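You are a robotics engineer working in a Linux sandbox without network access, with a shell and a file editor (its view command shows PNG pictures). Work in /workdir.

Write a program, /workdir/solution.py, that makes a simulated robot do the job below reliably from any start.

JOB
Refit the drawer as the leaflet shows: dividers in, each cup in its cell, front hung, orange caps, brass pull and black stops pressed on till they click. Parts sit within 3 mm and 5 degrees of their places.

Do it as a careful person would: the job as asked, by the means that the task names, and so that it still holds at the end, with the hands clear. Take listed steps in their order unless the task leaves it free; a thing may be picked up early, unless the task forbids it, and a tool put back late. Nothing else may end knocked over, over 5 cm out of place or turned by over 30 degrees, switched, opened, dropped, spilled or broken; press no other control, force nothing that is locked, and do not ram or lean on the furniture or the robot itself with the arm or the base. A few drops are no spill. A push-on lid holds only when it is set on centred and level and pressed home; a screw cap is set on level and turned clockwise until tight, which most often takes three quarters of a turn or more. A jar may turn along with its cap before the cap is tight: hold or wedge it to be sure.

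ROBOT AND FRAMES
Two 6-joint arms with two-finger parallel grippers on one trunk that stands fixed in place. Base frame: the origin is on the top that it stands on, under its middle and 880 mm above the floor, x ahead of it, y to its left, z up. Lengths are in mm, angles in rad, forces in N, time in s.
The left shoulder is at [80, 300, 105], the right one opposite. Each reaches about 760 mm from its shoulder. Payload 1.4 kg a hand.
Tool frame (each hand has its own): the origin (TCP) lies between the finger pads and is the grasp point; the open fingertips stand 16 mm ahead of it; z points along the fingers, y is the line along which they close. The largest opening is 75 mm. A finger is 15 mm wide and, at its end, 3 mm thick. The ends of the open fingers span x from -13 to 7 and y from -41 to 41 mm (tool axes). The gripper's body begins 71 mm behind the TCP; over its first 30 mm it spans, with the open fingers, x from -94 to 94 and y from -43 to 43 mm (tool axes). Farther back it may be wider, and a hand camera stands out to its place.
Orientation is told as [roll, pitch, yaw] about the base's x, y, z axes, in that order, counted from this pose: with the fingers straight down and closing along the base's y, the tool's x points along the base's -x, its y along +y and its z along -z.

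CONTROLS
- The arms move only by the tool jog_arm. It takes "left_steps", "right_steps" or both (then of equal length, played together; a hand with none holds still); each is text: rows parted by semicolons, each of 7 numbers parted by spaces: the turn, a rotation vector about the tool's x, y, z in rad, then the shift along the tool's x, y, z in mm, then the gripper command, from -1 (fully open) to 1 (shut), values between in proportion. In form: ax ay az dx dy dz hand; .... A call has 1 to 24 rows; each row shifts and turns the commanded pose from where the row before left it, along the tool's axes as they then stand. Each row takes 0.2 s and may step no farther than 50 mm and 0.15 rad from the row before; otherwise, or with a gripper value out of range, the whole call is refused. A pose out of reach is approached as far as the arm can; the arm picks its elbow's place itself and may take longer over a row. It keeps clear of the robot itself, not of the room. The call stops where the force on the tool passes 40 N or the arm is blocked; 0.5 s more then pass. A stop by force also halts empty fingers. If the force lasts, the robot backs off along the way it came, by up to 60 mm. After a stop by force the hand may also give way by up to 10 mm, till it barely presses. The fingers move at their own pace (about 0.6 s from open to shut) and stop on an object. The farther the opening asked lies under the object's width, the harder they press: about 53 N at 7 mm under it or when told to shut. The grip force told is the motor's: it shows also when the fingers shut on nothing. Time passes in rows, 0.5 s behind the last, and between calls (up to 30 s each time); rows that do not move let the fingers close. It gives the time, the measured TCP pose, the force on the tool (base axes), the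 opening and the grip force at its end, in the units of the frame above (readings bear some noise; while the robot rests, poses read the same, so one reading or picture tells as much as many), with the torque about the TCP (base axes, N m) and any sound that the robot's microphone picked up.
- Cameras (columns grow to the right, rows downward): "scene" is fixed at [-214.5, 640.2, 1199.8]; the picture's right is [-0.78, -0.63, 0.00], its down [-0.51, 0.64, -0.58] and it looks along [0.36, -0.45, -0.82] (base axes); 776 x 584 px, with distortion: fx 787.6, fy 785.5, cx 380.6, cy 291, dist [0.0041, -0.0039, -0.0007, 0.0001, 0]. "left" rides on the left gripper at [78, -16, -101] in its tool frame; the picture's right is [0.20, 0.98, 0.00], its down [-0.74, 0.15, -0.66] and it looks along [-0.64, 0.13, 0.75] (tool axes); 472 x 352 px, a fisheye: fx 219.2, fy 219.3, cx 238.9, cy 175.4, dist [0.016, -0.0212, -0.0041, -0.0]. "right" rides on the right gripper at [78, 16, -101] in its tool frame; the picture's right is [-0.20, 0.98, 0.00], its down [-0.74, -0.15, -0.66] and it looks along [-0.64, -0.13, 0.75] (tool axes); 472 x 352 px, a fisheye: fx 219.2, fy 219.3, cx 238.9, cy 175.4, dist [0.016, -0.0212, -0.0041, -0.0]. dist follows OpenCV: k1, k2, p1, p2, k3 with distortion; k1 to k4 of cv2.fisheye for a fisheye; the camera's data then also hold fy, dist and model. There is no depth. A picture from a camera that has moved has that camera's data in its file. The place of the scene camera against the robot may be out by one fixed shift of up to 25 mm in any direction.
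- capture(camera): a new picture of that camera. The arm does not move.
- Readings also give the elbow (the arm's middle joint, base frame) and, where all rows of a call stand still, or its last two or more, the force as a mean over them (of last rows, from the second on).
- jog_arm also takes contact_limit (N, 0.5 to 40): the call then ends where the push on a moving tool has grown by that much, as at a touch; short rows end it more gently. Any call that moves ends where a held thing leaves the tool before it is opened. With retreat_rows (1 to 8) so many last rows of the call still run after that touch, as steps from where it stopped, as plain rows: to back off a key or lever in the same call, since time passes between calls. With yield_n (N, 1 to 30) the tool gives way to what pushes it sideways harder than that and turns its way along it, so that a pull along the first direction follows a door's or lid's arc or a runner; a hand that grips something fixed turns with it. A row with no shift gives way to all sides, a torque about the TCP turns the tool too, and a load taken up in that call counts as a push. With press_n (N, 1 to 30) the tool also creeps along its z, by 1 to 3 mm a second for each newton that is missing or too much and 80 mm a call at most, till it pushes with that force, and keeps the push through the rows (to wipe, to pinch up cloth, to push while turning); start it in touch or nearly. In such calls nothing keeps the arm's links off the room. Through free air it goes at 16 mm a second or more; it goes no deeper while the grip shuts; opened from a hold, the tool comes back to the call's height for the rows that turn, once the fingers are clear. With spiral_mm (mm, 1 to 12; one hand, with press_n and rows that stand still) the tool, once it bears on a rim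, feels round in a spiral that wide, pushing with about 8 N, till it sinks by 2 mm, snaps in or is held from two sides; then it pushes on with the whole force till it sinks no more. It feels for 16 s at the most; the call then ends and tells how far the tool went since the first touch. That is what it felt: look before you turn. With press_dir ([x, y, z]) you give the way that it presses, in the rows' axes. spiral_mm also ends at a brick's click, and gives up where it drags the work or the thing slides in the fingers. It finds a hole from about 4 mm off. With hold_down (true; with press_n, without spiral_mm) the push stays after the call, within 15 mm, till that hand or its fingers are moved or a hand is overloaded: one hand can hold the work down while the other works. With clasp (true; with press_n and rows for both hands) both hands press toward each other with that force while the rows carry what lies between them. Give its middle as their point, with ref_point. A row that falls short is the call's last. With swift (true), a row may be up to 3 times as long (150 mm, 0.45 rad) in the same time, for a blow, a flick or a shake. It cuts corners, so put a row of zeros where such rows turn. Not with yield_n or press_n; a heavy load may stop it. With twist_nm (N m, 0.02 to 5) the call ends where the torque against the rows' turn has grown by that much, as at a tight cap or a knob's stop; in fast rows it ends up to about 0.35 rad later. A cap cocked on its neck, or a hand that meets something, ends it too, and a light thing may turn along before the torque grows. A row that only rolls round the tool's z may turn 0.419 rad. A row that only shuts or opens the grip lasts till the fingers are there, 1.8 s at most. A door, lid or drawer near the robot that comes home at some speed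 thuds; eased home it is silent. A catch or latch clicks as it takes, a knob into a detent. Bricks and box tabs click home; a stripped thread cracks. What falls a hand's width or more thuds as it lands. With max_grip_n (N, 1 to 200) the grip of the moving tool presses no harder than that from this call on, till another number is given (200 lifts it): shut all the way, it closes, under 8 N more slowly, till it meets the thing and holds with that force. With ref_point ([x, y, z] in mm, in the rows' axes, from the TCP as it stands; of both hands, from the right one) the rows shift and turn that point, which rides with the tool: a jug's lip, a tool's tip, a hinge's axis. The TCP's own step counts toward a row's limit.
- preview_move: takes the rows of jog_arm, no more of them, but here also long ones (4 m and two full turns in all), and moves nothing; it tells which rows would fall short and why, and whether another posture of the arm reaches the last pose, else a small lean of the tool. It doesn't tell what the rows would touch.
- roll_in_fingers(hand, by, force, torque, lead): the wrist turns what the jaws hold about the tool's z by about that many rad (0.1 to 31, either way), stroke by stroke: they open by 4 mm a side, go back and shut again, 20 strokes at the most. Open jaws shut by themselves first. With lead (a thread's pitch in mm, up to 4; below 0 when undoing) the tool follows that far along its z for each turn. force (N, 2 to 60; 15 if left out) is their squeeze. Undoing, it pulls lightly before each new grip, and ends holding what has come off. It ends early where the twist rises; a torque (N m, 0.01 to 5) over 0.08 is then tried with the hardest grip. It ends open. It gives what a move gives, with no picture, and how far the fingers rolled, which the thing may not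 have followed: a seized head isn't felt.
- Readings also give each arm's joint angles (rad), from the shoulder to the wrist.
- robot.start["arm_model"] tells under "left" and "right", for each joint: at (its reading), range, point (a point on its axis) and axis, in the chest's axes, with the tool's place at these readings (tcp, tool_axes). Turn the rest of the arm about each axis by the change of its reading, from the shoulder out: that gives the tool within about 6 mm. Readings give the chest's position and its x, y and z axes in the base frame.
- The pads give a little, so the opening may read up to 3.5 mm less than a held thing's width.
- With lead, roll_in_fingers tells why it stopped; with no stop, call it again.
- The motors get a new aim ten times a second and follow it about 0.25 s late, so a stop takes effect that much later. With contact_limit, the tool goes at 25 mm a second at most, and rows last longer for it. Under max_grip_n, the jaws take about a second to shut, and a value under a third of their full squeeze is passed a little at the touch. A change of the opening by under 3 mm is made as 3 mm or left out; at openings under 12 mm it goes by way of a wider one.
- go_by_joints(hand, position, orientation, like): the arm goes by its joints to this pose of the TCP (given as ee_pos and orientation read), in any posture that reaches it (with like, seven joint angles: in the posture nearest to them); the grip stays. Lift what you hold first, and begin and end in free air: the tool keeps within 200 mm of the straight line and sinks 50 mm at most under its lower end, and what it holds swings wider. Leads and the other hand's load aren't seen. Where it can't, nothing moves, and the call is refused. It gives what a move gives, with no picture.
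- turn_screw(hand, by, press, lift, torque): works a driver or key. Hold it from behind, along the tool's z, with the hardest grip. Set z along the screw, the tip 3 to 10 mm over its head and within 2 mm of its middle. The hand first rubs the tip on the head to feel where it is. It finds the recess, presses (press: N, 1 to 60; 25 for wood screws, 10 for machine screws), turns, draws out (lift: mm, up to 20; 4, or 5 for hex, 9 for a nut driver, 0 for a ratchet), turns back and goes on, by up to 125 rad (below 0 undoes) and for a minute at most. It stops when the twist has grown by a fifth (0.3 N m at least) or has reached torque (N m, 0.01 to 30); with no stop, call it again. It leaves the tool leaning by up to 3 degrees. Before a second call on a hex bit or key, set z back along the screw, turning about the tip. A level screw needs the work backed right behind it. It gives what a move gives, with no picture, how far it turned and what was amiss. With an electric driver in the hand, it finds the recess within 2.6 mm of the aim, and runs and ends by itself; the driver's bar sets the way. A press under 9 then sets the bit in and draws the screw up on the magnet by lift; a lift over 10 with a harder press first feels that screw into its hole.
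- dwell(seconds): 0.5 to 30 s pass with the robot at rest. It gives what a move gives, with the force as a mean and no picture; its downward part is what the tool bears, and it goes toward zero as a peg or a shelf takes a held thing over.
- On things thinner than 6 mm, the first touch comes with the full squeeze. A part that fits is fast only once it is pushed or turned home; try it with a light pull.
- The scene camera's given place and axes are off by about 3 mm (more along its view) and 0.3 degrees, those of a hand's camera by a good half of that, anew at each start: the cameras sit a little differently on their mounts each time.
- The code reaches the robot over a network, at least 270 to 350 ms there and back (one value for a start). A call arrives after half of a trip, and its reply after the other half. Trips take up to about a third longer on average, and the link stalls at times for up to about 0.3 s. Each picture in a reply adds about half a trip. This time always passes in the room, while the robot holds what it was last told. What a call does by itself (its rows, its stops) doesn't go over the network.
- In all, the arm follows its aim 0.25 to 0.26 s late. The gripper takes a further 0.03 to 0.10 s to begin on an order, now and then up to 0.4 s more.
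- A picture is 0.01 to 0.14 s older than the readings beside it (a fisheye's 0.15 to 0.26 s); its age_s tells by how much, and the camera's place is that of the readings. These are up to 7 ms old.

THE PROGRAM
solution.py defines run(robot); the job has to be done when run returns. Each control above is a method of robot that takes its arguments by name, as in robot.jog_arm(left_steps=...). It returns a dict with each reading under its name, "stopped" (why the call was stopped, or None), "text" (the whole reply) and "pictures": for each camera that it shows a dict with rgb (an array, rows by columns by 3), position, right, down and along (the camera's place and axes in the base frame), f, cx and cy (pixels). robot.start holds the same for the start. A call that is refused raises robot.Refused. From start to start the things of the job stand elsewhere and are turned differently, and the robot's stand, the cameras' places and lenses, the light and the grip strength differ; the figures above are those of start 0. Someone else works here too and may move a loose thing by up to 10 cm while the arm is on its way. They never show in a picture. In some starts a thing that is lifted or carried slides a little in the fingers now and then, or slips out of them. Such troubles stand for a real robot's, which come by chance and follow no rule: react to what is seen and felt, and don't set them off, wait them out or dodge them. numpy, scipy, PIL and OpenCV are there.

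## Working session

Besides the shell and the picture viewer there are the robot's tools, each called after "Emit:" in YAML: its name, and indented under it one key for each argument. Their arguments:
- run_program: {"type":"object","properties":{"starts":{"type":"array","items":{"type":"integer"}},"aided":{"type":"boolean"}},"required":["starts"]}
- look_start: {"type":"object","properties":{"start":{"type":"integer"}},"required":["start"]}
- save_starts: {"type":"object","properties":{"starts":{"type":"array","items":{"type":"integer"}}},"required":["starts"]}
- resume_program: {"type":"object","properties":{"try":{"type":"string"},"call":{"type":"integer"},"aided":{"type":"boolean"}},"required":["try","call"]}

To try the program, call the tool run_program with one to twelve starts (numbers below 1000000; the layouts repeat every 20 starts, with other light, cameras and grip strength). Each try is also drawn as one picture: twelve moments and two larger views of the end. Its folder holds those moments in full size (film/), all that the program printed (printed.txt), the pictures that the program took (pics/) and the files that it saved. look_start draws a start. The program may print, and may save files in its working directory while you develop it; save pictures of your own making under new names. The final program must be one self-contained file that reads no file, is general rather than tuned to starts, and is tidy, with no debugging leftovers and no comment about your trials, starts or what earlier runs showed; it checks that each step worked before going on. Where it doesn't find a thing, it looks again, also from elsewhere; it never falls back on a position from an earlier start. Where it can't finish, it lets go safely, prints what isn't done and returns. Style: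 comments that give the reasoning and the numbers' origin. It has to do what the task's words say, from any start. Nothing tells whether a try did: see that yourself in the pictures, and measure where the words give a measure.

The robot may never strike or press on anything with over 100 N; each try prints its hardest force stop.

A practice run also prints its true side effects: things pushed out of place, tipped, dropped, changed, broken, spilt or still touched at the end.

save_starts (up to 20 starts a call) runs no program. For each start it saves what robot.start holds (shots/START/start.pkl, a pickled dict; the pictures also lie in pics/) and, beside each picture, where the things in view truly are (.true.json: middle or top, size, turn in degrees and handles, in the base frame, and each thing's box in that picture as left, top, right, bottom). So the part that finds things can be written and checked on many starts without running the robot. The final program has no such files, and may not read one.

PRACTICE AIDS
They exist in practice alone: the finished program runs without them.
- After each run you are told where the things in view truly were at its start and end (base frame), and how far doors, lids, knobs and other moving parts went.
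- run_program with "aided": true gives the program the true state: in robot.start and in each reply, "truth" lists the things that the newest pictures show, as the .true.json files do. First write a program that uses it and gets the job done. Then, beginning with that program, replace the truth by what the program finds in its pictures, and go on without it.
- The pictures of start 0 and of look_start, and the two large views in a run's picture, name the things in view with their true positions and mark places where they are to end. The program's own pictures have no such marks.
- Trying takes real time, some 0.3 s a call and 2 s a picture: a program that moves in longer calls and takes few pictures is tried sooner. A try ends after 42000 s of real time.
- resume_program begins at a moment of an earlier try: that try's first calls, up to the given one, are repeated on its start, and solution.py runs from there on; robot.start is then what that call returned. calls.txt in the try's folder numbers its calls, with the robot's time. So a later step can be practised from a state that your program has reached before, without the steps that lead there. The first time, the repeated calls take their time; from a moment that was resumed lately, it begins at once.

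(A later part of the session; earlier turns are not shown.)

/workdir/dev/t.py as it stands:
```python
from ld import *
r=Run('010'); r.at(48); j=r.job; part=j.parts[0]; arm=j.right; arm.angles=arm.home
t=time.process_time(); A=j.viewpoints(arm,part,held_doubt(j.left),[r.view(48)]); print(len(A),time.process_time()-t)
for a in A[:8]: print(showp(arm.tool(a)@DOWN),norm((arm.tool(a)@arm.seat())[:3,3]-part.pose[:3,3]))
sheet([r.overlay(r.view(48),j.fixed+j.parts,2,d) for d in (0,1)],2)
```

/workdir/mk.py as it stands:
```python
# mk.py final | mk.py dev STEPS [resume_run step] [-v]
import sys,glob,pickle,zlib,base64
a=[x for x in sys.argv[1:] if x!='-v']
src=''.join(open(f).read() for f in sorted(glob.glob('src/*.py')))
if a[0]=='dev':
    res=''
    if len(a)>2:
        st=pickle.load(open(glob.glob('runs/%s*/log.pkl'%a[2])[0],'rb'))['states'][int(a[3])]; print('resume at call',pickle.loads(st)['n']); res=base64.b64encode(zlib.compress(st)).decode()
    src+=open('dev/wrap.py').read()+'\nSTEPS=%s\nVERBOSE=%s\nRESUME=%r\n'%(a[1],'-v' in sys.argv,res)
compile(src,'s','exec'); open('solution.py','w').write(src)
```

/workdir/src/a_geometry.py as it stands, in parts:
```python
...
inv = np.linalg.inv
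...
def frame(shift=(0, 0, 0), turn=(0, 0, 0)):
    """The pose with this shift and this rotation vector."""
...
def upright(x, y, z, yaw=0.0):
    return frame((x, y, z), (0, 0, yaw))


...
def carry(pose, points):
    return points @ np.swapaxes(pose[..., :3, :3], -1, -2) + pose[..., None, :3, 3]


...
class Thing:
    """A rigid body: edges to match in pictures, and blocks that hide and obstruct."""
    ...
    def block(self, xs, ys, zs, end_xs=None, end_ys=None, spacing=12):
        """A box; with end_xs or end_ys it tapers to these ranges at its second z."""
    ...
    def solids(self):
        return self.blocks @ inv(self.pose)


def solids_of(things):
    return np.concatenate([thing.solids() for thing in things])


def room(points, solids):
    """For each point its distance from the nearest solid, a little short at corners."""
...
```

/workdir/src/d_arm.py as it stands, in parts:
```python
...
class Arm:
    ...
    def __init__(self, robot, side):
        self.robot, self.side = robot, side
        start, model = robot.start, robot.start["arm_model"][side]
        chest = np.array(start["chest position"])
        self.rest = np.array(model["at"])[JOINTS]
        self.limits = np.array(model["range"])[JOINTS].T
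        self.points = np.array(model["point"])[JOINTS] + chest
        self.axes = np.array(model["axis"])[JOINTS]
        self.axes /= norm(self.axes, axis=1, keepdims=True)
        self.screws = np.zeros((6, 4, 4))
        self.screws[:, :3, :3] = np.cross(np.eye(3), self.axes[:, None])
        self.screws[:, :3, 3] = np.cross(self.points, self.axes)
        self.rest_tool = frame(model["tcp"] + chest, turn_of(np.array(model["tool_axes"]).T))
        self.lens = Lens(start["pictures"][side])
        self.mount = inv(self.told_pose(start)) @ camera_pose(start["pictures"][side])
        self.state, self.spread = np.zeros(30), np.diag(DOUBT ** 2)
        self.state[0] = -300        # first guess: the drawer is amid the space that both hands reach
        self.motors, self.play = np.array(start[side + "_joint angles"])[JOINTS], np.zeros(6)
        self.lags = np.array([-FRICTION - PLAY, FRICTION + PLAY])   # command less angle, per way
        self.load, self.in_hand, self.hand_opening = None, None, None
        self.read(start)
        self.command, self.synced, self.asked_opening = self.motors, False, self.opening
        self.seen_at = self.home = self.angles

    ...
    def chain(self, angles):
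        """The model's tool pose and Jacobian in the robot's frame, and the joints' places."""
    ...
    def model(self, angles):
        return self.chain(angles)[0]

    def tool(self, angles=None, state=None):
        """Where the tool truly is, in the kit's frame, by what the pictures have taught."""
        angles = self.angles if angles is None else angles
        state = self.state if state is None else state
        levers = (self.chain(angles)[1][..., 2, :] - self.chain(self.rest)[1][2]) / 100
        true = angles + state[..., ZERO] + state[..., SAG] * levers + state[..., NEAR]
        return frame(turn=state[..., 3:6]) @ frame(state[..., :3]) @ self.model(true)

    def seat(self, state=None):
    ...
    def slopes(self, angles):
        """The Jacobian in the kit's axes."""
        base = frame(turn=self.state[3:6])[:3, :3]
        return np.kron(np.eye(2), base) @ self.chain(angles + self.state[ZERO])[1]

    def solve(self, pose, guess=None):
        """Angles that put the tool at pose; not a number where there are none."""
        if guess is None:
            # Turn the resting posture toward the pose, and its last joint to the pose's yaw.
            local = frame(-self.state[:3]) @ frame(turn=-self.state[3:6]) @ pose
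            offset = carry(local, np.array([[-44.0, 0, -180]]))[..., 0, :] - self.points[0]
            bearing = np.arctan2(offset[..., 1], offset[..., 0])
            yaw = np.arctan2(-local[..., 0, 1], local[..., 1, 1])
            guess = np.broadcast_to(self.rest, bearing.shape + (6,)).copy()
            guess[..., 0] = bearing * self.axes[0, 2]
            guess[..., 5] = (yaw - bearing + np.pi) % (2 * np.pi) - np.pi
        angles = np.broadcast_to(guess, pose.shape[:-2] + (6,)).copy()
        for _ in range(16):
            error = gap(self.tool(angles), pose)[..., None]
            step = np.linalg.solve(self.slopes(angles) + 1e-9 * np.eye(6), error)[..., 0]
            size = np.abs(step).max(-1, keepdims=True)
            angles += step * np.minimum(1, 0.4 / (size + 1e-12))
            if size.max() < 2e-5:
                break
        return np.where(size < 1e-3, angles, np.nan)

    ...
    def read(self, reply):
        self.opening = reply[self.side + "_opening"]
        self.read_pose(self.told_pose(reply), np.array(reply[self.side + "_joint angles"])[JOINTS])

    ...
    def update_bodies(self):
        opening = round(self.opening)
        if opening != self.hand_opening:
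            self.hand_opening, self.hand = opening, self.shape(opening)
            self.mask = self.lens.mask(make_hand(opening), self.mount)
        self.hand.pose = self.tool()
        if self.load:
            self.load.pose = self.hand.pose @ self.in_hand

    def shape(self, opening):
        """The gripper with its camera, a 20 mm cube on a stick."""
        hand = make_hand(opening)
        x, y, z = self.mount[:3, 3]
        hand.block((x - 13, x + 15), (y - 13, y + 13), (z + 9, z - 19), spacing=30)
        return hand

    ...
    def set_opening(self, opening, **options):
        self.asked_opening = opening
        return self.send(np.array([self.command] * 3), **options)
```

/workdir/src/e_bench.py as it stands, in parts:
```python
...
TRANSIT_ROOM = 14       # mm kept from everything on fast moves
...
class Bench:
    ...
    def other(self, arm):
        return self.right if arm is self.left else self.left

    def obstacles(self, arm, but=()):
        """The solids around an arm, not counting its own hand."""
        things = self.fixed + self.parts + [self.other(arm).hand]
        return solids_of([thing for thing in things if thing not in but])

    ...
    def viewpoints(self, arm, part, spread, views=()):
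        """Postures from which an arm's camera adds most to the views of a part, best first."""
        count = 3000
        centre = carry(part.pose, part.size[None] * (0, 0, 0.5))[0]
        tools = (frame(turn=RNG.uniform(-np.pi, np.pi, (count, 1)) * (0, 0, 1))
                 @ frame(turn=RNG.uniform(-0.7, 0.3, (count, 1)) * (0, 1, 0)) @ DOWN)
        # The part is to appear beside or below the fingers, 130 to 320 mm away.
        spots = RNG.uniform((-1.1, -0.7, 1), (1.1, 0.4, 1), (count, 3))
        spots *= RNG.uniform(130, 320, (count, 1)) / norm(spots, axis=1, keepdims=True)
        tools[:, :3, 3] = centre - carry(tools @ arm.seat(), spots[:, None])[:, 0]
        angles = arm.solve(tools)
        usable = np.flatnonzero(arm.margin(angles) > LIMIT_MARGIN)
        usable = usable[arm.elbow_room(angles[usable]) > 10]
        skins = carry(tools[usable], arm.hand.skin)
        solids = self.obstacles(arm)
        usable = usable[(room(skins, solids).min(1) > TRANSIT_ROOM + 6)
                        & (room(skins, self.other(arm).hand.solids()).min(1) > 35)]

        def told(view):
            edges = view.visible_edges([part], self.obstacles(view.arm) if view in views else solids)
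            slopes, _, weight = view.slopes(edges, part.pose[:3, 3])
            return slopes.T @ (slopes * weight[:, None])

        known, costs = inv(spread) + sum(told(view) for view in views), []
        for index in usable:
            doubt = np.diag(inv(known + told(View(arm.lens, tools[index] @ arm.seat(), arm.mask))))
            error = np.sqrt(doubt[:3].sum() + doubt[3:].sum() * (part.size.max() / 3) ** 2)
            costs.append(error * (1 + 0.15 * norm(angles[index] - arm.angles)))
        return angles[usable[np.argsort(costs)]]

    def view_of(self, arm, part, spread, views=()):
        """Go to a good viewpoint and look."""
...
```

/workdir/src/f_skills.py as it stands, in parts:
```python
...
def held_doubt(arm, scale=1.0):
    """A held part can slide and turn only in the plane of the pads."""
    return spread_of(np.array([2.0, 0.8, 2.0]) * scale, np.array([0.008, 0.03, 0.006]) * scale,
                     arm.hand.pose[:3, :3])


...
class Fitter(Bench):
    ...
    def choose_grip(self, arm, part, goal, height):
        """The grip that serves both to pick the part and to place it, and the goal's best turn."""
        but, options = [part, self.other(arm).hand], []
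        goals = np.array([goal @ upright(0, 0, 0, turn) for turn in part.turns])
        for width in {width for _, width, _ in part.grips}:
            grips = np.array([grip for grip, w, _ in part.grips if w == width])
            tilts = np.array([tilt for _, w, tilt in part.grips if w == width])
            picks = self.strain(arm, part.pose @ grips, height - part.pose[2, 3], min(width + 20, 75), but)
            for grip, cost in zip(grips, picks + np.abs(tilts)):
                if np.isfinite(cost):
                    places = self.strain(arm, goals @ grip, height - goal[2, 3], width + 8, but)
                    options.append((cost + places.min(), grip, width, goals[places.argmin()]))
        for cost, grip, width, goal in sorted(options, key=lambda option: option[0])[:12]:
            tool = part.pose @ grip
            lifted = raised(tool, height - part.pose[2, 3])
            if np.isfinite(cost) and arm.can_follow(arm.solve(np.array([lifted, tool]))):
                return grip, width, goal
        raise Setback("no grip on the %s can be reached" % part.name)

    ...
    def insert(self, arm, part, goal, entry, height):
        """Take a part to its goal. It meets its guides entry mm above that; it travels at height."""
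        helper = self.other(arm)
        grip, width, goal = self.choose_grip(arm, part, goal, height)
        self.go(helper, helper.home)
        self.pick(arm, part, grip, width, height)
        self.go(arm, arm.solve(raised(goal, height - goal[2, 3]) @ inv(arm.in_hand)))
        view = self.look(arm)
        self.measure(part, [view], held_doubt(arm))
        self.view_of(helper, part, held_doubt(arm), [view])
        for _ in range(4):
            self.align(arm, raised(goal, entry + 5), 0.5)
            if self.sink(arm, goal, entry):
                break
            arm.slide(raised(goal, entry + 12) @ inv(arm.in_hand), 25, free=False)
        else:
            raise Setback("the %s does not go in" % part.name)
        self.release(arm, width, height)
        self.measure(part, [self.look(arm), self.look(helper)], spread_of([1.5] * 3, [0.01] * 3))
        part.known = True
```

```bash
cd /workdir; python3 - <<'E'
f='src/d_arm.py'; s=open(f).read()
s=s.replace('''        self.hand.pose = self.tool()
''','''        self.hand.pose = self.tool()
        elbow, wrist = carry(self.base(self.state), self.chain(self.angles)[2][2:4])
        x, y, z = wrist - elbow
        self.forearm.pose = upright(*elbow, np.arctan2(y, x)) @ frame(turn=(0, -np.arctan2(z, np.hypot(x, y)), 0))
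''')
s=s.replace('''        return frame(turn=state[..., 3:6]) @ frame(state[..., :3]) @ self.model(true)
''','''        return self.base(state) @ self.model(true)

    @staticmethod
    def base(state):
        return frame(turn=state[..., 3:6]) @ frame(state[..., :3])
''')
s=s.replace("local = frame(-self.state[:3]) @ frame(turn=-self.state[3:6]) @ pose","local = inv(self.base(self.state)) @ pose")
s=s.replace("base = frame(turn=self.state[3:6])[:3, :3]\n        return np.kron(np.eye(2), base) @","return np.kron(np.eye(2), self.base(self.state)[:3, :3]) @")
s=s.replace('''        self.load, self.in_hand, self.hand_opening = None, None, None
''','''        self.load, self.in_hand, self.hand_opening = None, None, None
        self.forearm = Thing("forearm")
        self.forearm.block((-40, 300), (-45, 45), (-45, 70), spacing=60)
''')
open(f,'w').write(s)
f='src/e_bench.py'; s=open(f).read()
s=s.replace("things = self.fixed + self.parts + [self.other(arm).hand]","things = self.fixed + self.parts + self.other(arm).bodies()")
s=s.replace('''        usable = usable[(room(skins, solids).min(1) > TRANSIT_ROOM + 6)
                        & (room(skins, self.other(arm).hand.solids()).min(1) > 35)]
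''','''        usable = usable[(room(skins, solids).min(1) > TRANSIT_ROOM + 6)
                        & (room(skins, solids_of(self.other(arm).bodies())).min(1) > 35)
                        # Each arm stays on its own side, so that they never cross.
                        & ((tools[usable, 1, 3] - centre[1]) * np.sign(arm.points[0, 1]) > -60)]
''')
open(f,'w').write(s)
f='src/d_arm.py'; s=open(f).read()
s=s.replace('''    def shape(self, opening):''','''    def bodies(self):
        return [self.hand, self.forearm]

    def shape(self, opening):''')
open(f,'w').write(s)
f='src/f_skills.py'; s=open(f).read()
s=s.replace("but, options = [part, self.other(arm).hand], []","but, options = [part] + self.other(arm).bodies(), []")
s=s.replace('''        self.view_of(helper, part, held_doubt(arm), [view])
''','''        helper.set_opening(0)
        self.view_of(helper, part, held_doubt(arm), [view])
''')
open(f,'w').write(s)
E
python3 dev/t.py; python3 mk.py dev 'range(3)' -v
```

```text
16 0.6256337109999999
[ 270.3 -200.8  126.5] [ -0.  -34.3  17.5] 295.6772243969606
[149.9 -69.3 146.9] [  0.  -15.4  47.2] 319.41256400929274
[ 210.1 -178.   158.6] [ -0.  -30.9  -2. ] 304.1168054857777
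[175.9 -77.7 149.9] [  0.  -21.8  81.9] 287.09910650730507
[168.5 -50.8 149.3] [  0.  -37.2   2.9] 300.88160276132436
[154.5 -64.9 167.8] [ -0.  -18.2  39. ] 324.5493360485297
[169.9 -43.9 146.4] [  0.  -18.6 102.9] 244.52645419331964
[181.  -65.5 150.9] [ -0.   -0.  113.4] 245.48746716765632
```

Emit:
run_program:
  starts: [0]

```text
start 0: the program ran to its end; ended at 361 s after 200 calls; force stops 0; side effects: dr rail1 is still touched; picture: runs/011_start0/film.png
truly, at the start (base frame, mm): long divider middle [330.0, 408.0, 34.0], turned 0.0 degrees; long divider middle [330.0, 371.0, 34.0], turned 0.0 degrees; short divider middle [285.0, 334.0, 34.0], turned 0.0 degrees; short divider middle [285.0, 297.0, 34.0], turned 0.0 degrees; short divider middle [285.0, 260.0, 34.0], turned 0.0 degrees; short divider middle [285.0, 223.0, 34.0], turned 0.0 degrees; sage drawer front panel middle [340.0, -393.0, 62.0], turned 0.0 degrees; red insert cup middle [315.0, -309.0, 42.0], turned -90.0 degrees; blue insert cup middle [315.0, -227.0, 42.0], turned -90.0 degrees; yellow insert cup middle [407.0, -244.0, 42.0], turned -90.0 degrees; white insert cup middle [407.0, -326.0, 42.0], turned -90.0 degrees; brass edge pull middle [183.0, -292.0, 30.0], turned -90.0 degrees; locking cap middle [250.0, -213.0, 24.0], turned -90.0 degrees; rubber stop middle [250.0, -306.0, 23.0], turned -90.0 degrees; locking cap middle [250.0, -259.0, 24.0], turned -90.0 degrees; rubber stop middle [193.0, -213.0, 23.0], turned -90.0 degrees
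truly, at the end (base frame, mm): long divider middle [330.0, 408.0, 34.0], turned 0.0 degrees; long divider middle [331.0, 0.0, 116.0], turned -90.0 degrees; short divider middle [285.0, 334.0, 34.0], turned 0.0 degrees; short divider middle [285.0, 297.0, 34.0], turned 0.0 degrees; short divider middle [285.0, 260.0, 34.0], turned 0.0 degrees; short divider middle [285.0, 223.0, 34.0], turned 0.0 degrees; sage drawer front panel middle [340.0, -393.0, 62.0], turned 0.0 degrees; red insert cup middle [315.0, -309.0, 42.0], turned -90.0 degrees; blue insert cup middle [315.0, -227.0, 42.0], turned -90.0 degrees; yellow insert cup middle [407.0, -244.0, 42.0], turned -90.0 degrees; white insert cup middle [407.0, -326.0, 42.0], turned -90.0 degrees; brass edge pull middle [183.0, -292.0, 30.0], turned -90.0 degrees; locking cap middle [250.0, -213.0, 24.0], turned -90.0 degrees; rubber stop middle [250.0, -306.0, 23.0], turned -90.0 degrees; locking cap middle [250.0, -259.0, 24.0], turned -90.0 degrees; rubber stop middle [193.0, -213.0, 23.0], turned -90.0 degrees
rom 0.70 to 0.58 tol 0.3
[190 344s]   look l [0.6] 1 innov [ 0.53 -0.54  0.21 -1.92 -1.9  -0.49]
[191 344s]   look r [0.5] 1 innov [ 0.07  0.1  -0.07  0.47 -0.04  0.46]
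[191 344s]   measure long divider 2 fit 0.55 moved [ 0.09 -0.18  0.09 -1.31  0.64 -0.5 ] at [331.3  -0.7  90.7] [  0.5  -0.1 -90. ]
[192 347s]    follow l 25 dq [0.   0.   0.   2.58 1.12 0.  ] err [ 0.   -0.6   1.34 -2.58 -0.18  0.  ] xyz [ 0.2  -0.25 -0.1 ] z 90.6
[193 349s]    follow l 25 dq [0.   0.   0.   1.39 0.   0.  ] err [ 0.    0.    0.   -0.89  3.44  0.  ] xyz [0.57 0.23 0.01] z 90.6
[194 351s]    follow l 25 dq [ 0.    0.    0.    0.89 -3.25  0.  ] err [ 0.    0.   -1.71  2.59 -0.32  0.  ] xyz [-0.22  0.14  0.42] z 91.0
[195 353s]    follow l 25 dq [ 0.    1.38 -1.18  0.    0.    0.  ] err [ 0.   -1.32  1.17  0.    0.    0.  ] xyz [-0.19  0.2   0.2 ] z 91.0
[196 355s]    follow l 25 dq [ 0.    1.32 -1.17  0.    0.    0.  ] err [ 0.   -0.68  0.23  0.    0.    0.  ] xyz [-0.04  0.04  0.2 ] z 91.0
[196 355s]   aim l 5 calls, from 0.77 to 0.14 tol 0.3
[197 355s]   look l [0.6] 1 innov [ 0.18 -0.39  0.18 -0.56 -0.32 -0.58]
[198 355s]   look r [0.49] 1 innov [ 0.09  0.09 -0.14  0.5   0.39  0.43]
[198 355s]   measure long divider 2 fit 0.54 moved [-0.11  0.14 -0.13  0.84  0.58 -0.11] at [331.1  -0.4  91.1] [  0.4   0.  -90. ]
[199 358s]   follow l 14 dq [ -2.79   0.38  48.1  -43.41  -6.12  -1.1 ] err [ -0.65  -0.38  -1.45 -15.22 -14.74   1.1 ] xyz [ 1.   -4.44  0.71] z 79.5
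[199 358s]  SINK False offset [ 1.01 -5.02 49.52] [46.14 46.15 52.9  52.9 ]
[200 361s]  follow l 25 dq [ -0.27   8.07 -85.55  94.77  14.58  -2.02] err [-2.22  1.52 -2.37  3.06 -2.91  2.02] xyz [0.07 0.42 0.03] z 97.8
Traceback (most recent call last):
  File "solution.py", line 1204, in run
    states[i] = pickle.dumps(save_state(job)); say('=== STEP', i, 'real %.0f' % (time.time() - t0)); step()
                                                                                                     ~~~~^^
  File "solution.py", line 1119, in <lambda>
    yield lambda: self.insert(self.left, part, upright(x, 0, FLOOR, np.pi / 2), RIM - FLOOR, TRAVEL)
                  ~~~~~~~~~~~^^^^^^^^^^^^^^^^^^^^^^^^^^^^^^^^^^^^^^^^^^^^^^^^^^^^^^^^^^^^^^^^^^^^^^^
  File "solution.py", line 1160, in g
    try: out = f(self, *a, **k)
               ~^^^^^^^^^^^^^^^
  File "solution.py", line 1075, in insert
    raise Setback("the %s does not go in" % part.name)
<run_path>.Setback: the long divider does not go in

[200 361s] END real 442
```

```bash
cd /workdir; cat runs/011_start0/printed.txt | cut -c1-190 | head -150
```

```text
[0 0s] === STEP 0 real 0
[2 3s] follow l 60 dq [ -0.     8.1  -91.34  83.24  -0.    -0.  ] err [0.   1.16 2.84 1.95 0.   0.  ] xyz [-1.02  0.01 -0.86] z 137.0
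[3 8s] follow l 160 dq [ 500.41 -415.83  388.56  -45.7   -66.76 -899.03] err [ -2.67   3.36  -0.28   1.27  -4.   -11.59] xyz [ 0.43  0.16 -0.82] z 164.2
[4 8s] look l [0.54] 1 innov [  3.74  -1.8   -0.17   5.89 -14.28 -18.08]
[5 8s] route l to [277.  70. 150.] [ -0.   -8.6 -17.2] ok
[6 13s] follow l 160 dq [ 266.01  177.24 -146.26  -96.4   139.67 1386.8 ] err [-1.63  1.95  0.47 -6.69 -3.03  8.9 ] xyz [ 1.05 -1.52 -0.71] z 149.3
[7 13s] look l [0.57] 1 innov [ 1.13 -0.16 -0.4   9.77  5.11  1.09]
[8 13s] route l to [297. 290. 140.] [ 0.   0.  51.6] ok
[9 17s] follow l 160 dq [-874.41 -222.93  303.86   57.3   -61.39  317.6 ] err [-4.97 -7.35 11.04  0.15  2.18 -0.64] xyz [-2.82  1.26 -0.92] z 139.1
[10 17s] look l [0.5] 1 innov [ 0.04  0.31  1.23 -5.65 -2.71  6.05]
[11 17s] route l to [287. 300. 150.] [ -0.    0.  -68.8] ok
[12 23s] follow l 160 dq [  263.41   -63.7     16.7     43.19    -1.43 -1846.78] err [ 1.2  -5.5   5.98 -0.21 -1.94 -3.55] xyz [-1.38 -0.31 -0.33] z 149.7
[13 23s] look l [0.46] 1 innov [ 0.59 -0.32  0.31 -2.05 -2.8  -2.47]
[13 23s] measure long divider 1 fit 0.72 moved [-0.62  0.56  0.07  1.03 -0.57  3.13] at [329.4 371.6  16.1] [ 0.1 -0.   0.2]
[13 23s] measure long divider 1 fit 0.60 moved [ 0.06  0.87 -0.02  1.1  -0.11  1.84] at [330.1 408.9  16. ] [ 0.1 -0.   0.1]
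[13 23s] measure short divider 1 fit 0.64 moved [-0.03 -0.15 -0.08 -2.34 -0.39  0.03] at [285.  222.9  15.9] [-0.1 -0.   0. ]
[13 23s] measure short divider 1 fit 0.69 moved [ 0.05 -0.13 -0.02 -2.11 -0.4   1.7 ] at [285.1 259.9  16. ] [-0.1 -0.   0.1]
[13 23s] measure short divider 1 fit 0.67 moved [ 0.03  0.07  0.07 -1.87 -0.07  1.54] at [285.  297.1  16.1] [-0.1 -0.   0.1]
[13 23s] measure short divider 1 fit 0.66 moved [-0.01  0.25  0.07  1.05 -0.09  1.87] at [285.  334.2  16.1] [ 0.1 -0.   0.1]
[15 27s] follow r 60 dq [  0.    11.34 -96.44  85.1    0.     0.  ] err [-0.    2.03 -4.14  6.17  0.   -0.  ] xyz [-0.58 -0.01  0.48] z 145.5
[16 32s] follow r 160 dq [ 499.55 -431.2   444.49  -88.17  -63.86 -899.93] err [ -3.79  -3.79   4.48   1.69   0.11 -10.55] xyz [-0.48 -1.76 -0.12] z 164.9
[17 32s] look r [0.51] 1 innov [ 5.32 -1.94 -0.   10.6   1.45 51.14]
[18 32s] route r to [277. -70. 150.] [-0.  -8.6 17.2] ok
[19 37s] follow r 160 dq [ 269.69  202.35 -166.46 -103.35  161.28 1419.65] err [-1.74  1.88  4.36 -6.19 -0.22  4.59] xyz [ 0.79  0.32 -1.67] z 148.3
[20 37s] look r [0.58] 1 innov [  3.24   4.65  -2.18 -14.23  -6.42  -1.66]
[21 37s] route r to [ 297. -290.  140.] [ -0.   -0.  -51.6] ok
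[22 41s] follow r 160 dq [-861.59 -251.13  319.31   57.48  -79.16  335.28] err [3.04 0.14 3.33 0.53 6.37 6.61] xyz [-0.78 -0.05 -0.94] z 139.1
[23 41s] look r [0.5] 1 innov [ -2.02   3.42   4.64   0.01 -12.81  -0.04]
[24 41s] route r to [ 287. -300.  150.] [-0.  -0.  68.8] ok
[25 47s] follow r 160 dq [  244.63   -63.73    32.37    36.39     2.63 -1859.3 ] err [ 3.51 -3.9   5.28 -1.35  1.83 -3.67] xyz [-0.79  0.29 -0.38] z 149.6
[26 47s] look r [0.4] 1 innov [-0.47  0.08  0.04 -3.73  1.82  1.59]
[26 47s] === STEP 1 real 37
[26 47s] INSERT long divider
[27 47s]  grip long divider pick [329.4 371.5  43.1] [  0.1 -15.    0.2] w 6 place [331.   0.  57.] [  0. -15. -90.]
[28 47s]  route r to [ 294.2 -299.9  166.9] [-0.5 -6.   0. ] ok
[29 52s]  follow r 160 dq [-163.95   40.75 -119.29  -25.78    0.27 1045.9 ] err [ 1.6   5.75  3.61 -3.55  2.16  2.19] xyz [ 0.42  0.08 -2.14] z 164.8
[29 52s]  PICK long divider
[30 54s]   opening l 26 -> 26.5
[31 54s]   route l to [329.4 371.5  92.1] [  0.1 -15.    0.2] ok
[32 58s]   follow l 160 dq [-426.08   67.56  155.71 -477.15  -55.72  800.31] err [ 5.49  1.61 -1.01  2.49  3.88  6.44] xyz [-0.11 -1.23 -0.2 ] z 91.9
[33 60s]   follow l 30 dq [ -5.24   6.8   49.1  -59.    -3.82  -6.2 ] err [-2.9   7.4   0.6   1.46 -0.73 -5.24] xyz [-0.89  0.71 -2.09] z 76.0
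[34 60s]   look l [0.64] 1 innov [-0.73  0.84 -0.84 -6.84  3.82 -0.23]
[34 60s]   measure long divider 1 fit 0.49 moved [-0.1  -0.03 -0.15  0.43  0.14 -2.05] at [329.3 371.5  15.9] [ 0.1 -0.   0.1]
[35 63s]    follow l 25 dq [ 0.    6.61  0.   -7.42 -7.7   0.  ] err [-1.13 -1.66  2.62 -3.82  1.62  0.  ] xyz [ 0.04  0.62 -0.2 ] z 72.8
[35 63s]   aim l 1 calls, from 2.24 to 0.72 tol 1.0
[36 66s]   follow l 22 dq [   8.54   20.33  103.38 -134.77   12.4     6.51] err [ 1.02  2.24 -3.95  4.19  2.5   0.5 ] xyz [0.09 0.14 0.36] z 43.3
[36 66s]   aim l 0 calls, from 0.22 to 0.22 tol 1.0
[38 69s]   opening l 0 -> 5.2
[39 71s]   follow l 25 dq [ -1.01 -20.81 -44.04  62.12  -2.49  -0.53] err [1.01 4.96 0.18 1.46 2.49 0.53] xyz [-0.63 -0.05 -1.35] z 30.3
[40 74s]   follow l 70 dq [  -0.96  -35.31 -296.37  324.99   -2.48   -0.49] err [ 0.96  5.29 -6.72  3.69 -0.35  0.49] xyz [ 0.88 -0.12  0.37] z 113.4
[41 74s]  route l to [331.   -0.1 140.3] [ -0.  -14.8 -90. ] ok
[43 82s]  follow l 160 dq [1085.35  502.47 -637.07  181.68 -126.46 -473.98] err [-1.03 -6.09 -8.92  4.01  5.33  4.41] xyz [1.06 0.47 4.62] z 117.6
[44 82s]  look l [0.63] 1 innov [-0.47  0.2   0.32  2.16 -1.03  2.15]
[44 82s]  measure long divider 1 fit 0.55 moved [  0.68  -1.08   0.63 -15.36  -4.04  -5.46] at [333.1  -0.3 118.1] [  0.8  -1.  -89.8]
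[45 85s]  opening r 0 -> 0.0
[46 85s]  route r to [ 292.  -238.8  127.7] [-0.  -4.7 30.3] ok
[47 88s]  follow r 160 dq [ 287.55   14.57  138.03 -128.68  -31.96 -247.37] err [-2.82  4.08  5.38 -1.16  0.84 -0.74] xyz [-0.74 -1.13 -2.12] z 125.6
[48 88s]  look r [0.52] 1 innov [ 1.61  0.58 -0.3   2.32  0.27  2.76]
[48 88s]  ALIGN
[49 91s]   follow l 25 dq [  5.47   0.91 106.73 -85.01   2.14   1.94] err [ 1.04 -0.91  3.56  1.77  0.26 -1.34] xyz [-1.03  0.65 -0.6 ] z 90.2
[50 93s]    follow l 25 dq [ 0.   -1.46  0.   -5.02  1.99  2.02] err [ 0.84 -0.8   6.1  -6.24  0.12  3.11] xyz [-0.24 -0.32 -1.23] z 89.6
[51 95s]    follow l 25 dq [ 0.   -3.08  0.    0.75  1.75 -2.5 ] err [ 0.    3.08 -0.38 -0.27 -1.75  0.38] xyz [-0.08 -0.34 -1.08] z 89.7
[52 97s]    follow l 25 dq [ 0.   -3.22  0.61  0.    1.79  0.  ] err [ 0.    3.02  3.01  0.   -1.79 -0.73] xyz [-0.57  0.26 -1.94] z 88.8
[53 99s]    follow l 25 dq [ 0.   -3.1  -2.88  0.    1.73  0.  ] err [ 0.    1.94 -4.69  6.08  2.33 -0.48] xyz [0.03 0.57 0.43] z 91.2
[54 101s]    follow l 25 dq [ 0.    0.94  0.   -1.97 -2.36  0.79] err [ 0.59  0.38 -1.88  1.97 -0.03 -0.79] xyz [-0.19 -0.12  0.32] z 91.1
[55 104s]    follow l 25 dq [0.   0.63 0.   0.   1.25 1.  ] err [ 0.   -0.01 -0.53  0.   -1.25 -0.68] xyz [-0.05 -0.23  0.14] z 91.0
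[56 106s]    follow l 25 dq [0.   0.   0.   0.   1.29 0.86] err [ 0.09  0.69 -1.42  0.   -1.29 -0.53] xyz [ 0.05 -0.41  0.1 ] z 91.1
[57 108s]    follow l 25 dq [0.   0.   1.47 0.   1.42 0.55] err [ 0.   -0.09  0.9  -0.52 -0.1   3.52] xyz [-0.21  0.04 -0.19] z 90.6
[57 108s]   aim l 8 calls, from 1.65 to 0.76 tol 0.3
[58 108s]   look l [0.61] 1 innov [ 0.18 -0.96  0.12 -2.57 -2.84 -1.89]
[59 108s]   look r [0.49] 1 innov [-0.26  0.37 -0.88  0.01  5.94  5.15]
[59 108s]   measure long divider 2 fit 0.56 moved [ 0.02  0.49  0.54 11.26 -4.35  2.45] at [331.2  -0.7  91.5] [  0.6   0.6 -89.8]
[60 111s]    follow l 25 dq [ -8.22  -1.05   4.08   0.   -17.25  -9.47] err [ 4.16 -1.94  0.05 -0.01  3.46  4.47] xyz [-1.05 -0.71  0.7 ] z 91.6
[61 113s]    follow l 25 dq [-4.79  2.08  0.    0.   -4.84 -4.95] err [-2.06 -0.98 -0.25  0.   -3.17  0.59] xyz [0.21 0.17 0.46] z 91.3
[62 115s]    follow l 25 dq [ 0.    1.45  0.    0.53 -1.28 -1.95] err [-0.02 -1.45  8.03 -0.53  1.01 -1.46] xyz [-0.9   1.34 -1.53] z 89.2
[63 117s]    follow l 25 dq [ 0.    1.07 -7.41  0.   -1.04  1.43] err [-0.37 -0.94  6.72  2.04 -1.12 -1.15] xyz [-1.3   1.43 -1.4 ] z 89.3
[64 119s]    follow l 25 dq [ 0.    2.43 -8.96  0.    0.    0.86] err [-0.9   0.17 -1.5   4.67 -2.34 -0.86] xyz [-0.53  0.56  0.29] z 91.0
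[65 122s]    follow l 25 dq [ 0.    3.14 -3.66  0.    0.6   0.  ] err [-0.29 -0.58  0.32  0.   -0.6   0.  ] xyz [-0.05  0.07  0.14] z 90.9
[65 122s]   aim l 6 calls, from 1.15 to 0.14 tol 0.3
[66 122s]   look l [0.61] 1 innov [ 0.47 -0.61 -0.01 -1.57 -1.75  0.22]
[67 122s]   look r [0.5] 1 innov [ 0.01  0.3  -0.48 -0.37  3.45  2.78]
[67 122s]   measure long divider 2 fit 0.55 moved [ 0.06 -0.05  0.1   0.46 -0.62  1.22] at [331.7  -0.7  91.2] [ -0.5  -0.1 -89.9]
[68 125s]    follow l 25 dq [ 0.    0.92  0.    3.78 -0.59 -1.43] err [ 0.   -0.7   0.    2.61  0.59  1.43] xyz [-0.43  0.53  0.25] z 91.1
[69 127s]    follow l 25 dq [ 0.    0.71  0.   -2.6  -0.59 -1.43] err [ 0.    1.08 -0.96  2.6   0.59 -3.52] xyz [-0.04  0.36 -0.19] z 90.6
[70 129s]    follow l 25 dq [ 0.    0.    0.   -1.78 -0.63  3.49] err [-0.1   0.35 -0.45  1.78  0.63  0.53] xyz [-0.14  0.34 -0.03] z 90.6
[71 131s]    follow l 25 dq [ 0.    0.   -1.44  0.   -0.82 -0.62] err [-0.22  1.85 -5.   -1.23 -1.15 -0.53] xyz [ 0.9 -1.1  0.6] z 91.6
[72 133s]    follow l 25 dq [ 0.   -2.3   6.39  0.    0.63  0.  ] err [-0.86  0.43  0.95 -6.67  1.09  0.  ] xyz [ 1.36 -0.66 -0.35] z 90.5
[73 135s]    follow l 25 dq [ 0.   -0.9   0.    5.86 -2.87  0.  ] err [-0.47  0.44  0.83 -0.2  -1.42 -0.76] xyz [-0.08  0.06 -0.38] z 90.4
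[73 135s]   aim l 6 calls, from 1.16 to 0.21 tol 0.3
[74 135s]   look l [0.6] 1 innov [ 0.21 -0.29  0.01  2.16  0.17 -1.51]
[75 135s]   look r [0.5] 1 innov [ 0.02  0.09 -0.28 -0.46  2.65  2.07]
[75 135s]   measure long divider 2 fit 0.54 moved [-0.04  0.47 -0.59  2.28 -0.67  0.99] at [331.    0.3  89.9] [ -0.9   0.1 -90. ]
[76 139s]   follow l 14 dq [  5.74 -17.5   70.28 -65.83  10.67   4.46] err [  1.58  -1.18 -22.54  11.26  10.74  -0.57] xyz [ 2.41 -1.02  6.25] z 85.1
[76 139s]  SINK False offset [ 2.84 -1.07 55.06] [54.74 54.83 55.29 55.39]
[77 141s]  follow l 25 dq [ -2.49   8.7  -64.2   68.17 -10.9   -0.35] err [-2.58  4.06  0.74  0.57 -1.99  0.35] xyz [ 0.4   0.64 -1.73] z 96.1
[77 141s]  ALIGN
[78 143s]   follow l 25 dq [  2.92  -7.67  32.52 -30.31   2.05  -0.01] err [ 1.16  5.06 -7.8  -4.55  6.18  2.91] xyz [ 2.25 -1.72  0.14] z 90.9
[79 145s]    follow l 25 dq [ 0.   -8.26 12.78  0.   -3.62 -2.11] err [ 0.41 -0.4   9.05 -3.74  3.62  2.11] xyz [-0.47  1.12 -2.18] z 88.6
[80 147s]    follow l 25 dq [ 0.   -2.34 -4.85  0.   -2.69 -1.86] err [ 0.01  1.22  4.85 -0.62  0.58  1.63] xyz [-0.58  0.73 -1.73] z 89.0
[81 149s]    follow l 25 dq [ 0.   -1.64 -4.17  0.   -0.54 -1.61] err [ 0.14  0.83 -1.75  0.   -3.68  0.06] xyz [-0.24 -0.75  0.15] z 90.9
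[82 151s]    follow l 25 dq [0.   0.   0.   1.55 3.96 0.  ] err [ 0.   -3.12 -1.4  -1.21 -2.72 -1.94] xyz [ 0.09 -0.72  1.58] z 92.4
[83 153s]    follow l 25 dq [0.   4.18 0.   2.45 2.69 1.91] err [ 1.92 -4.18  0.   -2.45  1.73  2.16] xyz [-0.13 -0.72  1.61] z 92.4
[84 155s]    follow l 25 dq [ 0.    2.32  2.55  0.    2.41 -0.94] err [ 0.    0.41 -2.89  1.12 -1.96 -2.41] xyz [ 0.1  -0.5   0.59] z 91.5
[85 158s]    follow l 25 dq [0.   0.   1.69 0.   1.96 2.38] err [ 0.    3.27  1.62  0.    3.38 -2.38] xyz [ 0.35  0.63 -1.68] z 89.3
[86 160s]    follow l 25 dq [ 0.   -3.9   0.   -1.51 -3.37  2.4 ] err [ 0.   -2.2   0.   -0.65 -2.24 -1.68] xyz [-0.14 -0.35  0.85] z 91.7
[86 160s]   aim l 8 calls, from 3.38 to 0.75 tol 0.3
[87 160s]   look l [0.61] 1 innov [ 0.36 -0.48  0.09 -1.59 -2.2   2.33]
[88 160s]   look r [0.51] 1 innov [ 0.22  0.15 -0.31 -0.14  3.26  2.81]
[88 160s]   measure long divider 2 fit 0.55 moved [ 0.21 -0.35  0.39 -1.36 -0.48  0.88] at [331.8  -1.4  92.5] [  0.7  -0.3 -90. ]
[89 163s]    follow l 25 dq [ 0.    0.    6.74  0.    1.52 -1.06] err [ 0.    0.   -5.38  0.   -1.52  1.06] xyz [ 0.54 -1.05  1.42] z 92.2
[90 165s]    follow l 25 dq [ 0.    0.    5.38  0.    1.52 -1.06] err [ 0.    0.   -0.93 -0.99 -1.52  1.06] xyz [ 0.06 -0.5   0.26] z 91.0
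[91 167s]    follow l 25 dq [ 0.   -0.87  2.07  0.    1.55 -1.05] err [ 0.    0.31  1.97 -0.59 -1.55  0.45] xyz [-0.39  0.04 -0.63] z 90.2
[92 169s]    follow l 25 dq [ 0.   -0.7  -1.36  0.    1.59  0.  ] err [ 0.   -0.91  1.83 -1.38  2.68  0.  ] xyz [ 0.28  0.37 -0.12] z 90.7
[93 171s]    follow l 25 dq [ 0.    0.    0.    0.   -2.7  -0.51] err [ 0.   -0.69  0.   -0.54  2.7  -2.16] xyz [0.51 0.22 0.27] z 90.9
[94 173s]    follow l 25 dq [ 0.    0.55  0.    0.   -2.67  2.37] err [ 0.86  3.94 -2.22  0.    0.11 -1.08] xyz [ 0.19 -0.61 -0.93] z 89.8
[95 175s]    follow l 25 dq [ 0.   -4.29  2.51  0.    1.72  1.47] err [ 0.    3.7  -2.51  0.   -1.72 -1.47] xyz [ 0.28 -0.64 -0.76] z 90.0
[96 177s]    follow l 25 dq [ 0.   -3.7   2.51  0.    1.72  1.47] err [ 0.    3.12 -2.51  0.   -1.03  0.84] xyz [ 0.25 -0.55 -0.53] z 90.2
[96 177s]   aim l 8 calls, from 1.87 to 0.66 tol 0.3
[97 177s]   look l [0.61] 1 innov [-0.01 -0.47  0.34 -2.33 -1.38  1.32]
[98 177s]   look r [0.5] 1 innov [ 0.07  0.04 -0.32  0.5   1.8   1.95]
[98 177s]   measure long divider 2 fit 0.55 moved [-0.01  0.12  0.04  2.94 -1.07  1.16] at [331.5  -1.   90.9] [  0.7   0.  -89.8]
[99 180s]    follow l 25 dq [ 0.   -3.36  4.88  0.    1.13 -3.32] err [ 0.   -4.28  5.71 -0.54  0.27 -0.77] xyz [-0.74  0.91  0.13] z 91.0
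[100 183s]    follow l 25 dq [ 0.    0.66  0.   -4.55  0.    0.83] err [ 1.19  0.94  4.58  1.73  1.93 -0.83] xyz [-1.01  0.96 -1.59] z 89.2
[101 185s]    follow l 25 dq [ 0.   -3.83  0.   -5.91  0.    1.48] err [ 0.   -2.4   2.22 -6.56  0.89  1.61] xyz [ 0.75 -0.68  0.42] z 91.2
[102 187s]    follow l 25 dq [ 0.    0.86  0.    4.54  0.   -1.46] err [ 0.   -1.37  4.83 -4.89  0.02  1.46] xyz [ 0.01 -0.06 -0.69] z 90.1
[103 189s]    follow l 25 dq [ 0.   -1.6   0.    0.58  0.   -1.41] err [ 0.   -1.29  1.37  4.44  0.    1.41] xyz [-1.01  1.03  0.07] z 90.8
[104 191s]    follow l 25 dq [ 0.    4.33 -6.33  0.    0.   -1.45] err [ 0.    1.58 -1.78  4.4   0.    1.45] xyz [-0.5   0.48 -0.19] z 90.6
[105 193s]    follow l 25 dq [ 0.    0.    0.   -2.86  0.   -1.46] err [ 0.22  2.33 -4.36  2.86  1.04  1.46] xyz [ 0.2  -0.17  0.23] z 90.9
[106 195s]    follow l 25 dq [ 0.   -0.77  1.18  0.   -1.01 -1.41] err [ 0.    0.38 -2.15  0.    1.01 -2.66] xyz [ 0.56 -0.24  0.43] z 91.3
[106 195s]   aim l 8 calls, from 1.37 to 1.05 tol 0.3
[107 195s]   look l [0.61] 1 innov [ 0.1  -0.01  0.51 -0.69 -0.88 -2.24]
[108 195s]   look r [0.5] 1 innov [-0.09  0.14 -0.19  0.09  0.83  1.24]
[108 195s]   measure long divider 2 fit 0.55 moved [-0.27  0.02  0.22 -0.89  1.49 -2.71] at [331.5  -0.5  92.1] [  1.2  -0.1 -90.4]
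[109 198s]    follow l 25 dq [0.   1.87 1.79 0.   0.86 6.38] err [ 0.   -1.09  1.43  0.    0.76 -3.09] xyz [0.   0.33 0.04] z 90.9
[110 200s]    follow l 25 dq [ 0.    0.    0.   -1.3  -0.72  3.13] err [ 0.    0.52  0.42  1.3  -0.04  1.32] xyz [-0.33  0.29 -0.32] z 90.6
[111 202s]    follow l 25 dq [ 0.   -0.55  0.   -1.69  0.   -1.3 ] err [ 0.   -0.31  0.97  1.69 -1.85 -0.68] xyz [-0.62  0.25 -0.16] z 90.7
[112 204s]    follow l 25 dq [ 0.    0.    0.   -2.57  1.87  0.68] err [ 0.   -0.02  0.    2.57 -1.87  2.68] xyz [-0.77  0.24 -0.03] z 90.7
[113 206s]    follow l 25 dq [ 0.    0.    0.   -2.57  1.87 -2.67] err [ 0.   -0.21  0.01  1.84  1.69  2.67] xyz [-0.21  0.52  0.05] z 90.8
[114 208s]    follow l 25 dq [ 0.    0.    0.   -1.84 -1.66 -2.67] err [ 0.   -1.98  2.21 -0.    1.66  1.76] xyz [-0.22  0.57  0.17] z 91.0
[115 211s]    follow l 25 dq [ 0.    0.52  0.   -1.96 -1.63 -1.74] err [ 0.87  1.24  0.   -7.4   1.61 -2.91] xyz [ 1.29 -1.38 -0.38] z 90.4
[116 213s]    follow l 25 dq [ 0.   -1.31  0.    7.31  0.    3.37] err [ 0.    1.26  0.89  6.36 -3.6  -3.37] xyz [-1.44  0.86 -0.8 ] z 90.0
[116 213s]   aim l 8 calls, from 1.58 to 2.50 tol 0.3
[117 213s]   look l [0.6] 1 innov [-0.18 -0.03  0.37 -1.85  0.25  2.04]
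[118 213s]   look r [0.49] 1 innov [ 0.16  0.02 -0.17  0.53  0.4   1.23]
[118 213s]   measure long divider 2 fit 0.54 moved [ 0.19 -0.04  0.04 -0.9  -0.83  2.98] at [329.5   0.7  90.5] [  0.7   0.1 -90. ]
[119 216s]   follow l 14 dq [ -6.41  11.96  28.69 -32.56 -12.33  -4.99] err [ -1.28 -10.     1.24  -3.65 -14.42   0.95] xyz [-1.15 -1.73  3.58] z 82.4
[119 216s]  SINK False offset [-1.21 -2.22 52.39] [49.56 49.54 55.24 55.23]
[120 218s]  follow l 25 dq [  0.36  17.21 -87.48  82.91  14.27  -1.87] err [-1.55 -1.46 -1.92  1.49 -0.41 -1.42] xyz [0.46 0.36 1.05] z 98.9
[120 218s]  ALIGN
[121 220s]   follow l 25 dq [  1.89  -2.03  34.98 -31.15   0.47   1.76] err [-1.24  0.42  4.62 -1.78  1.08  2.58] xyz [ 0.02  0.9  -1.34] z 89.5
```

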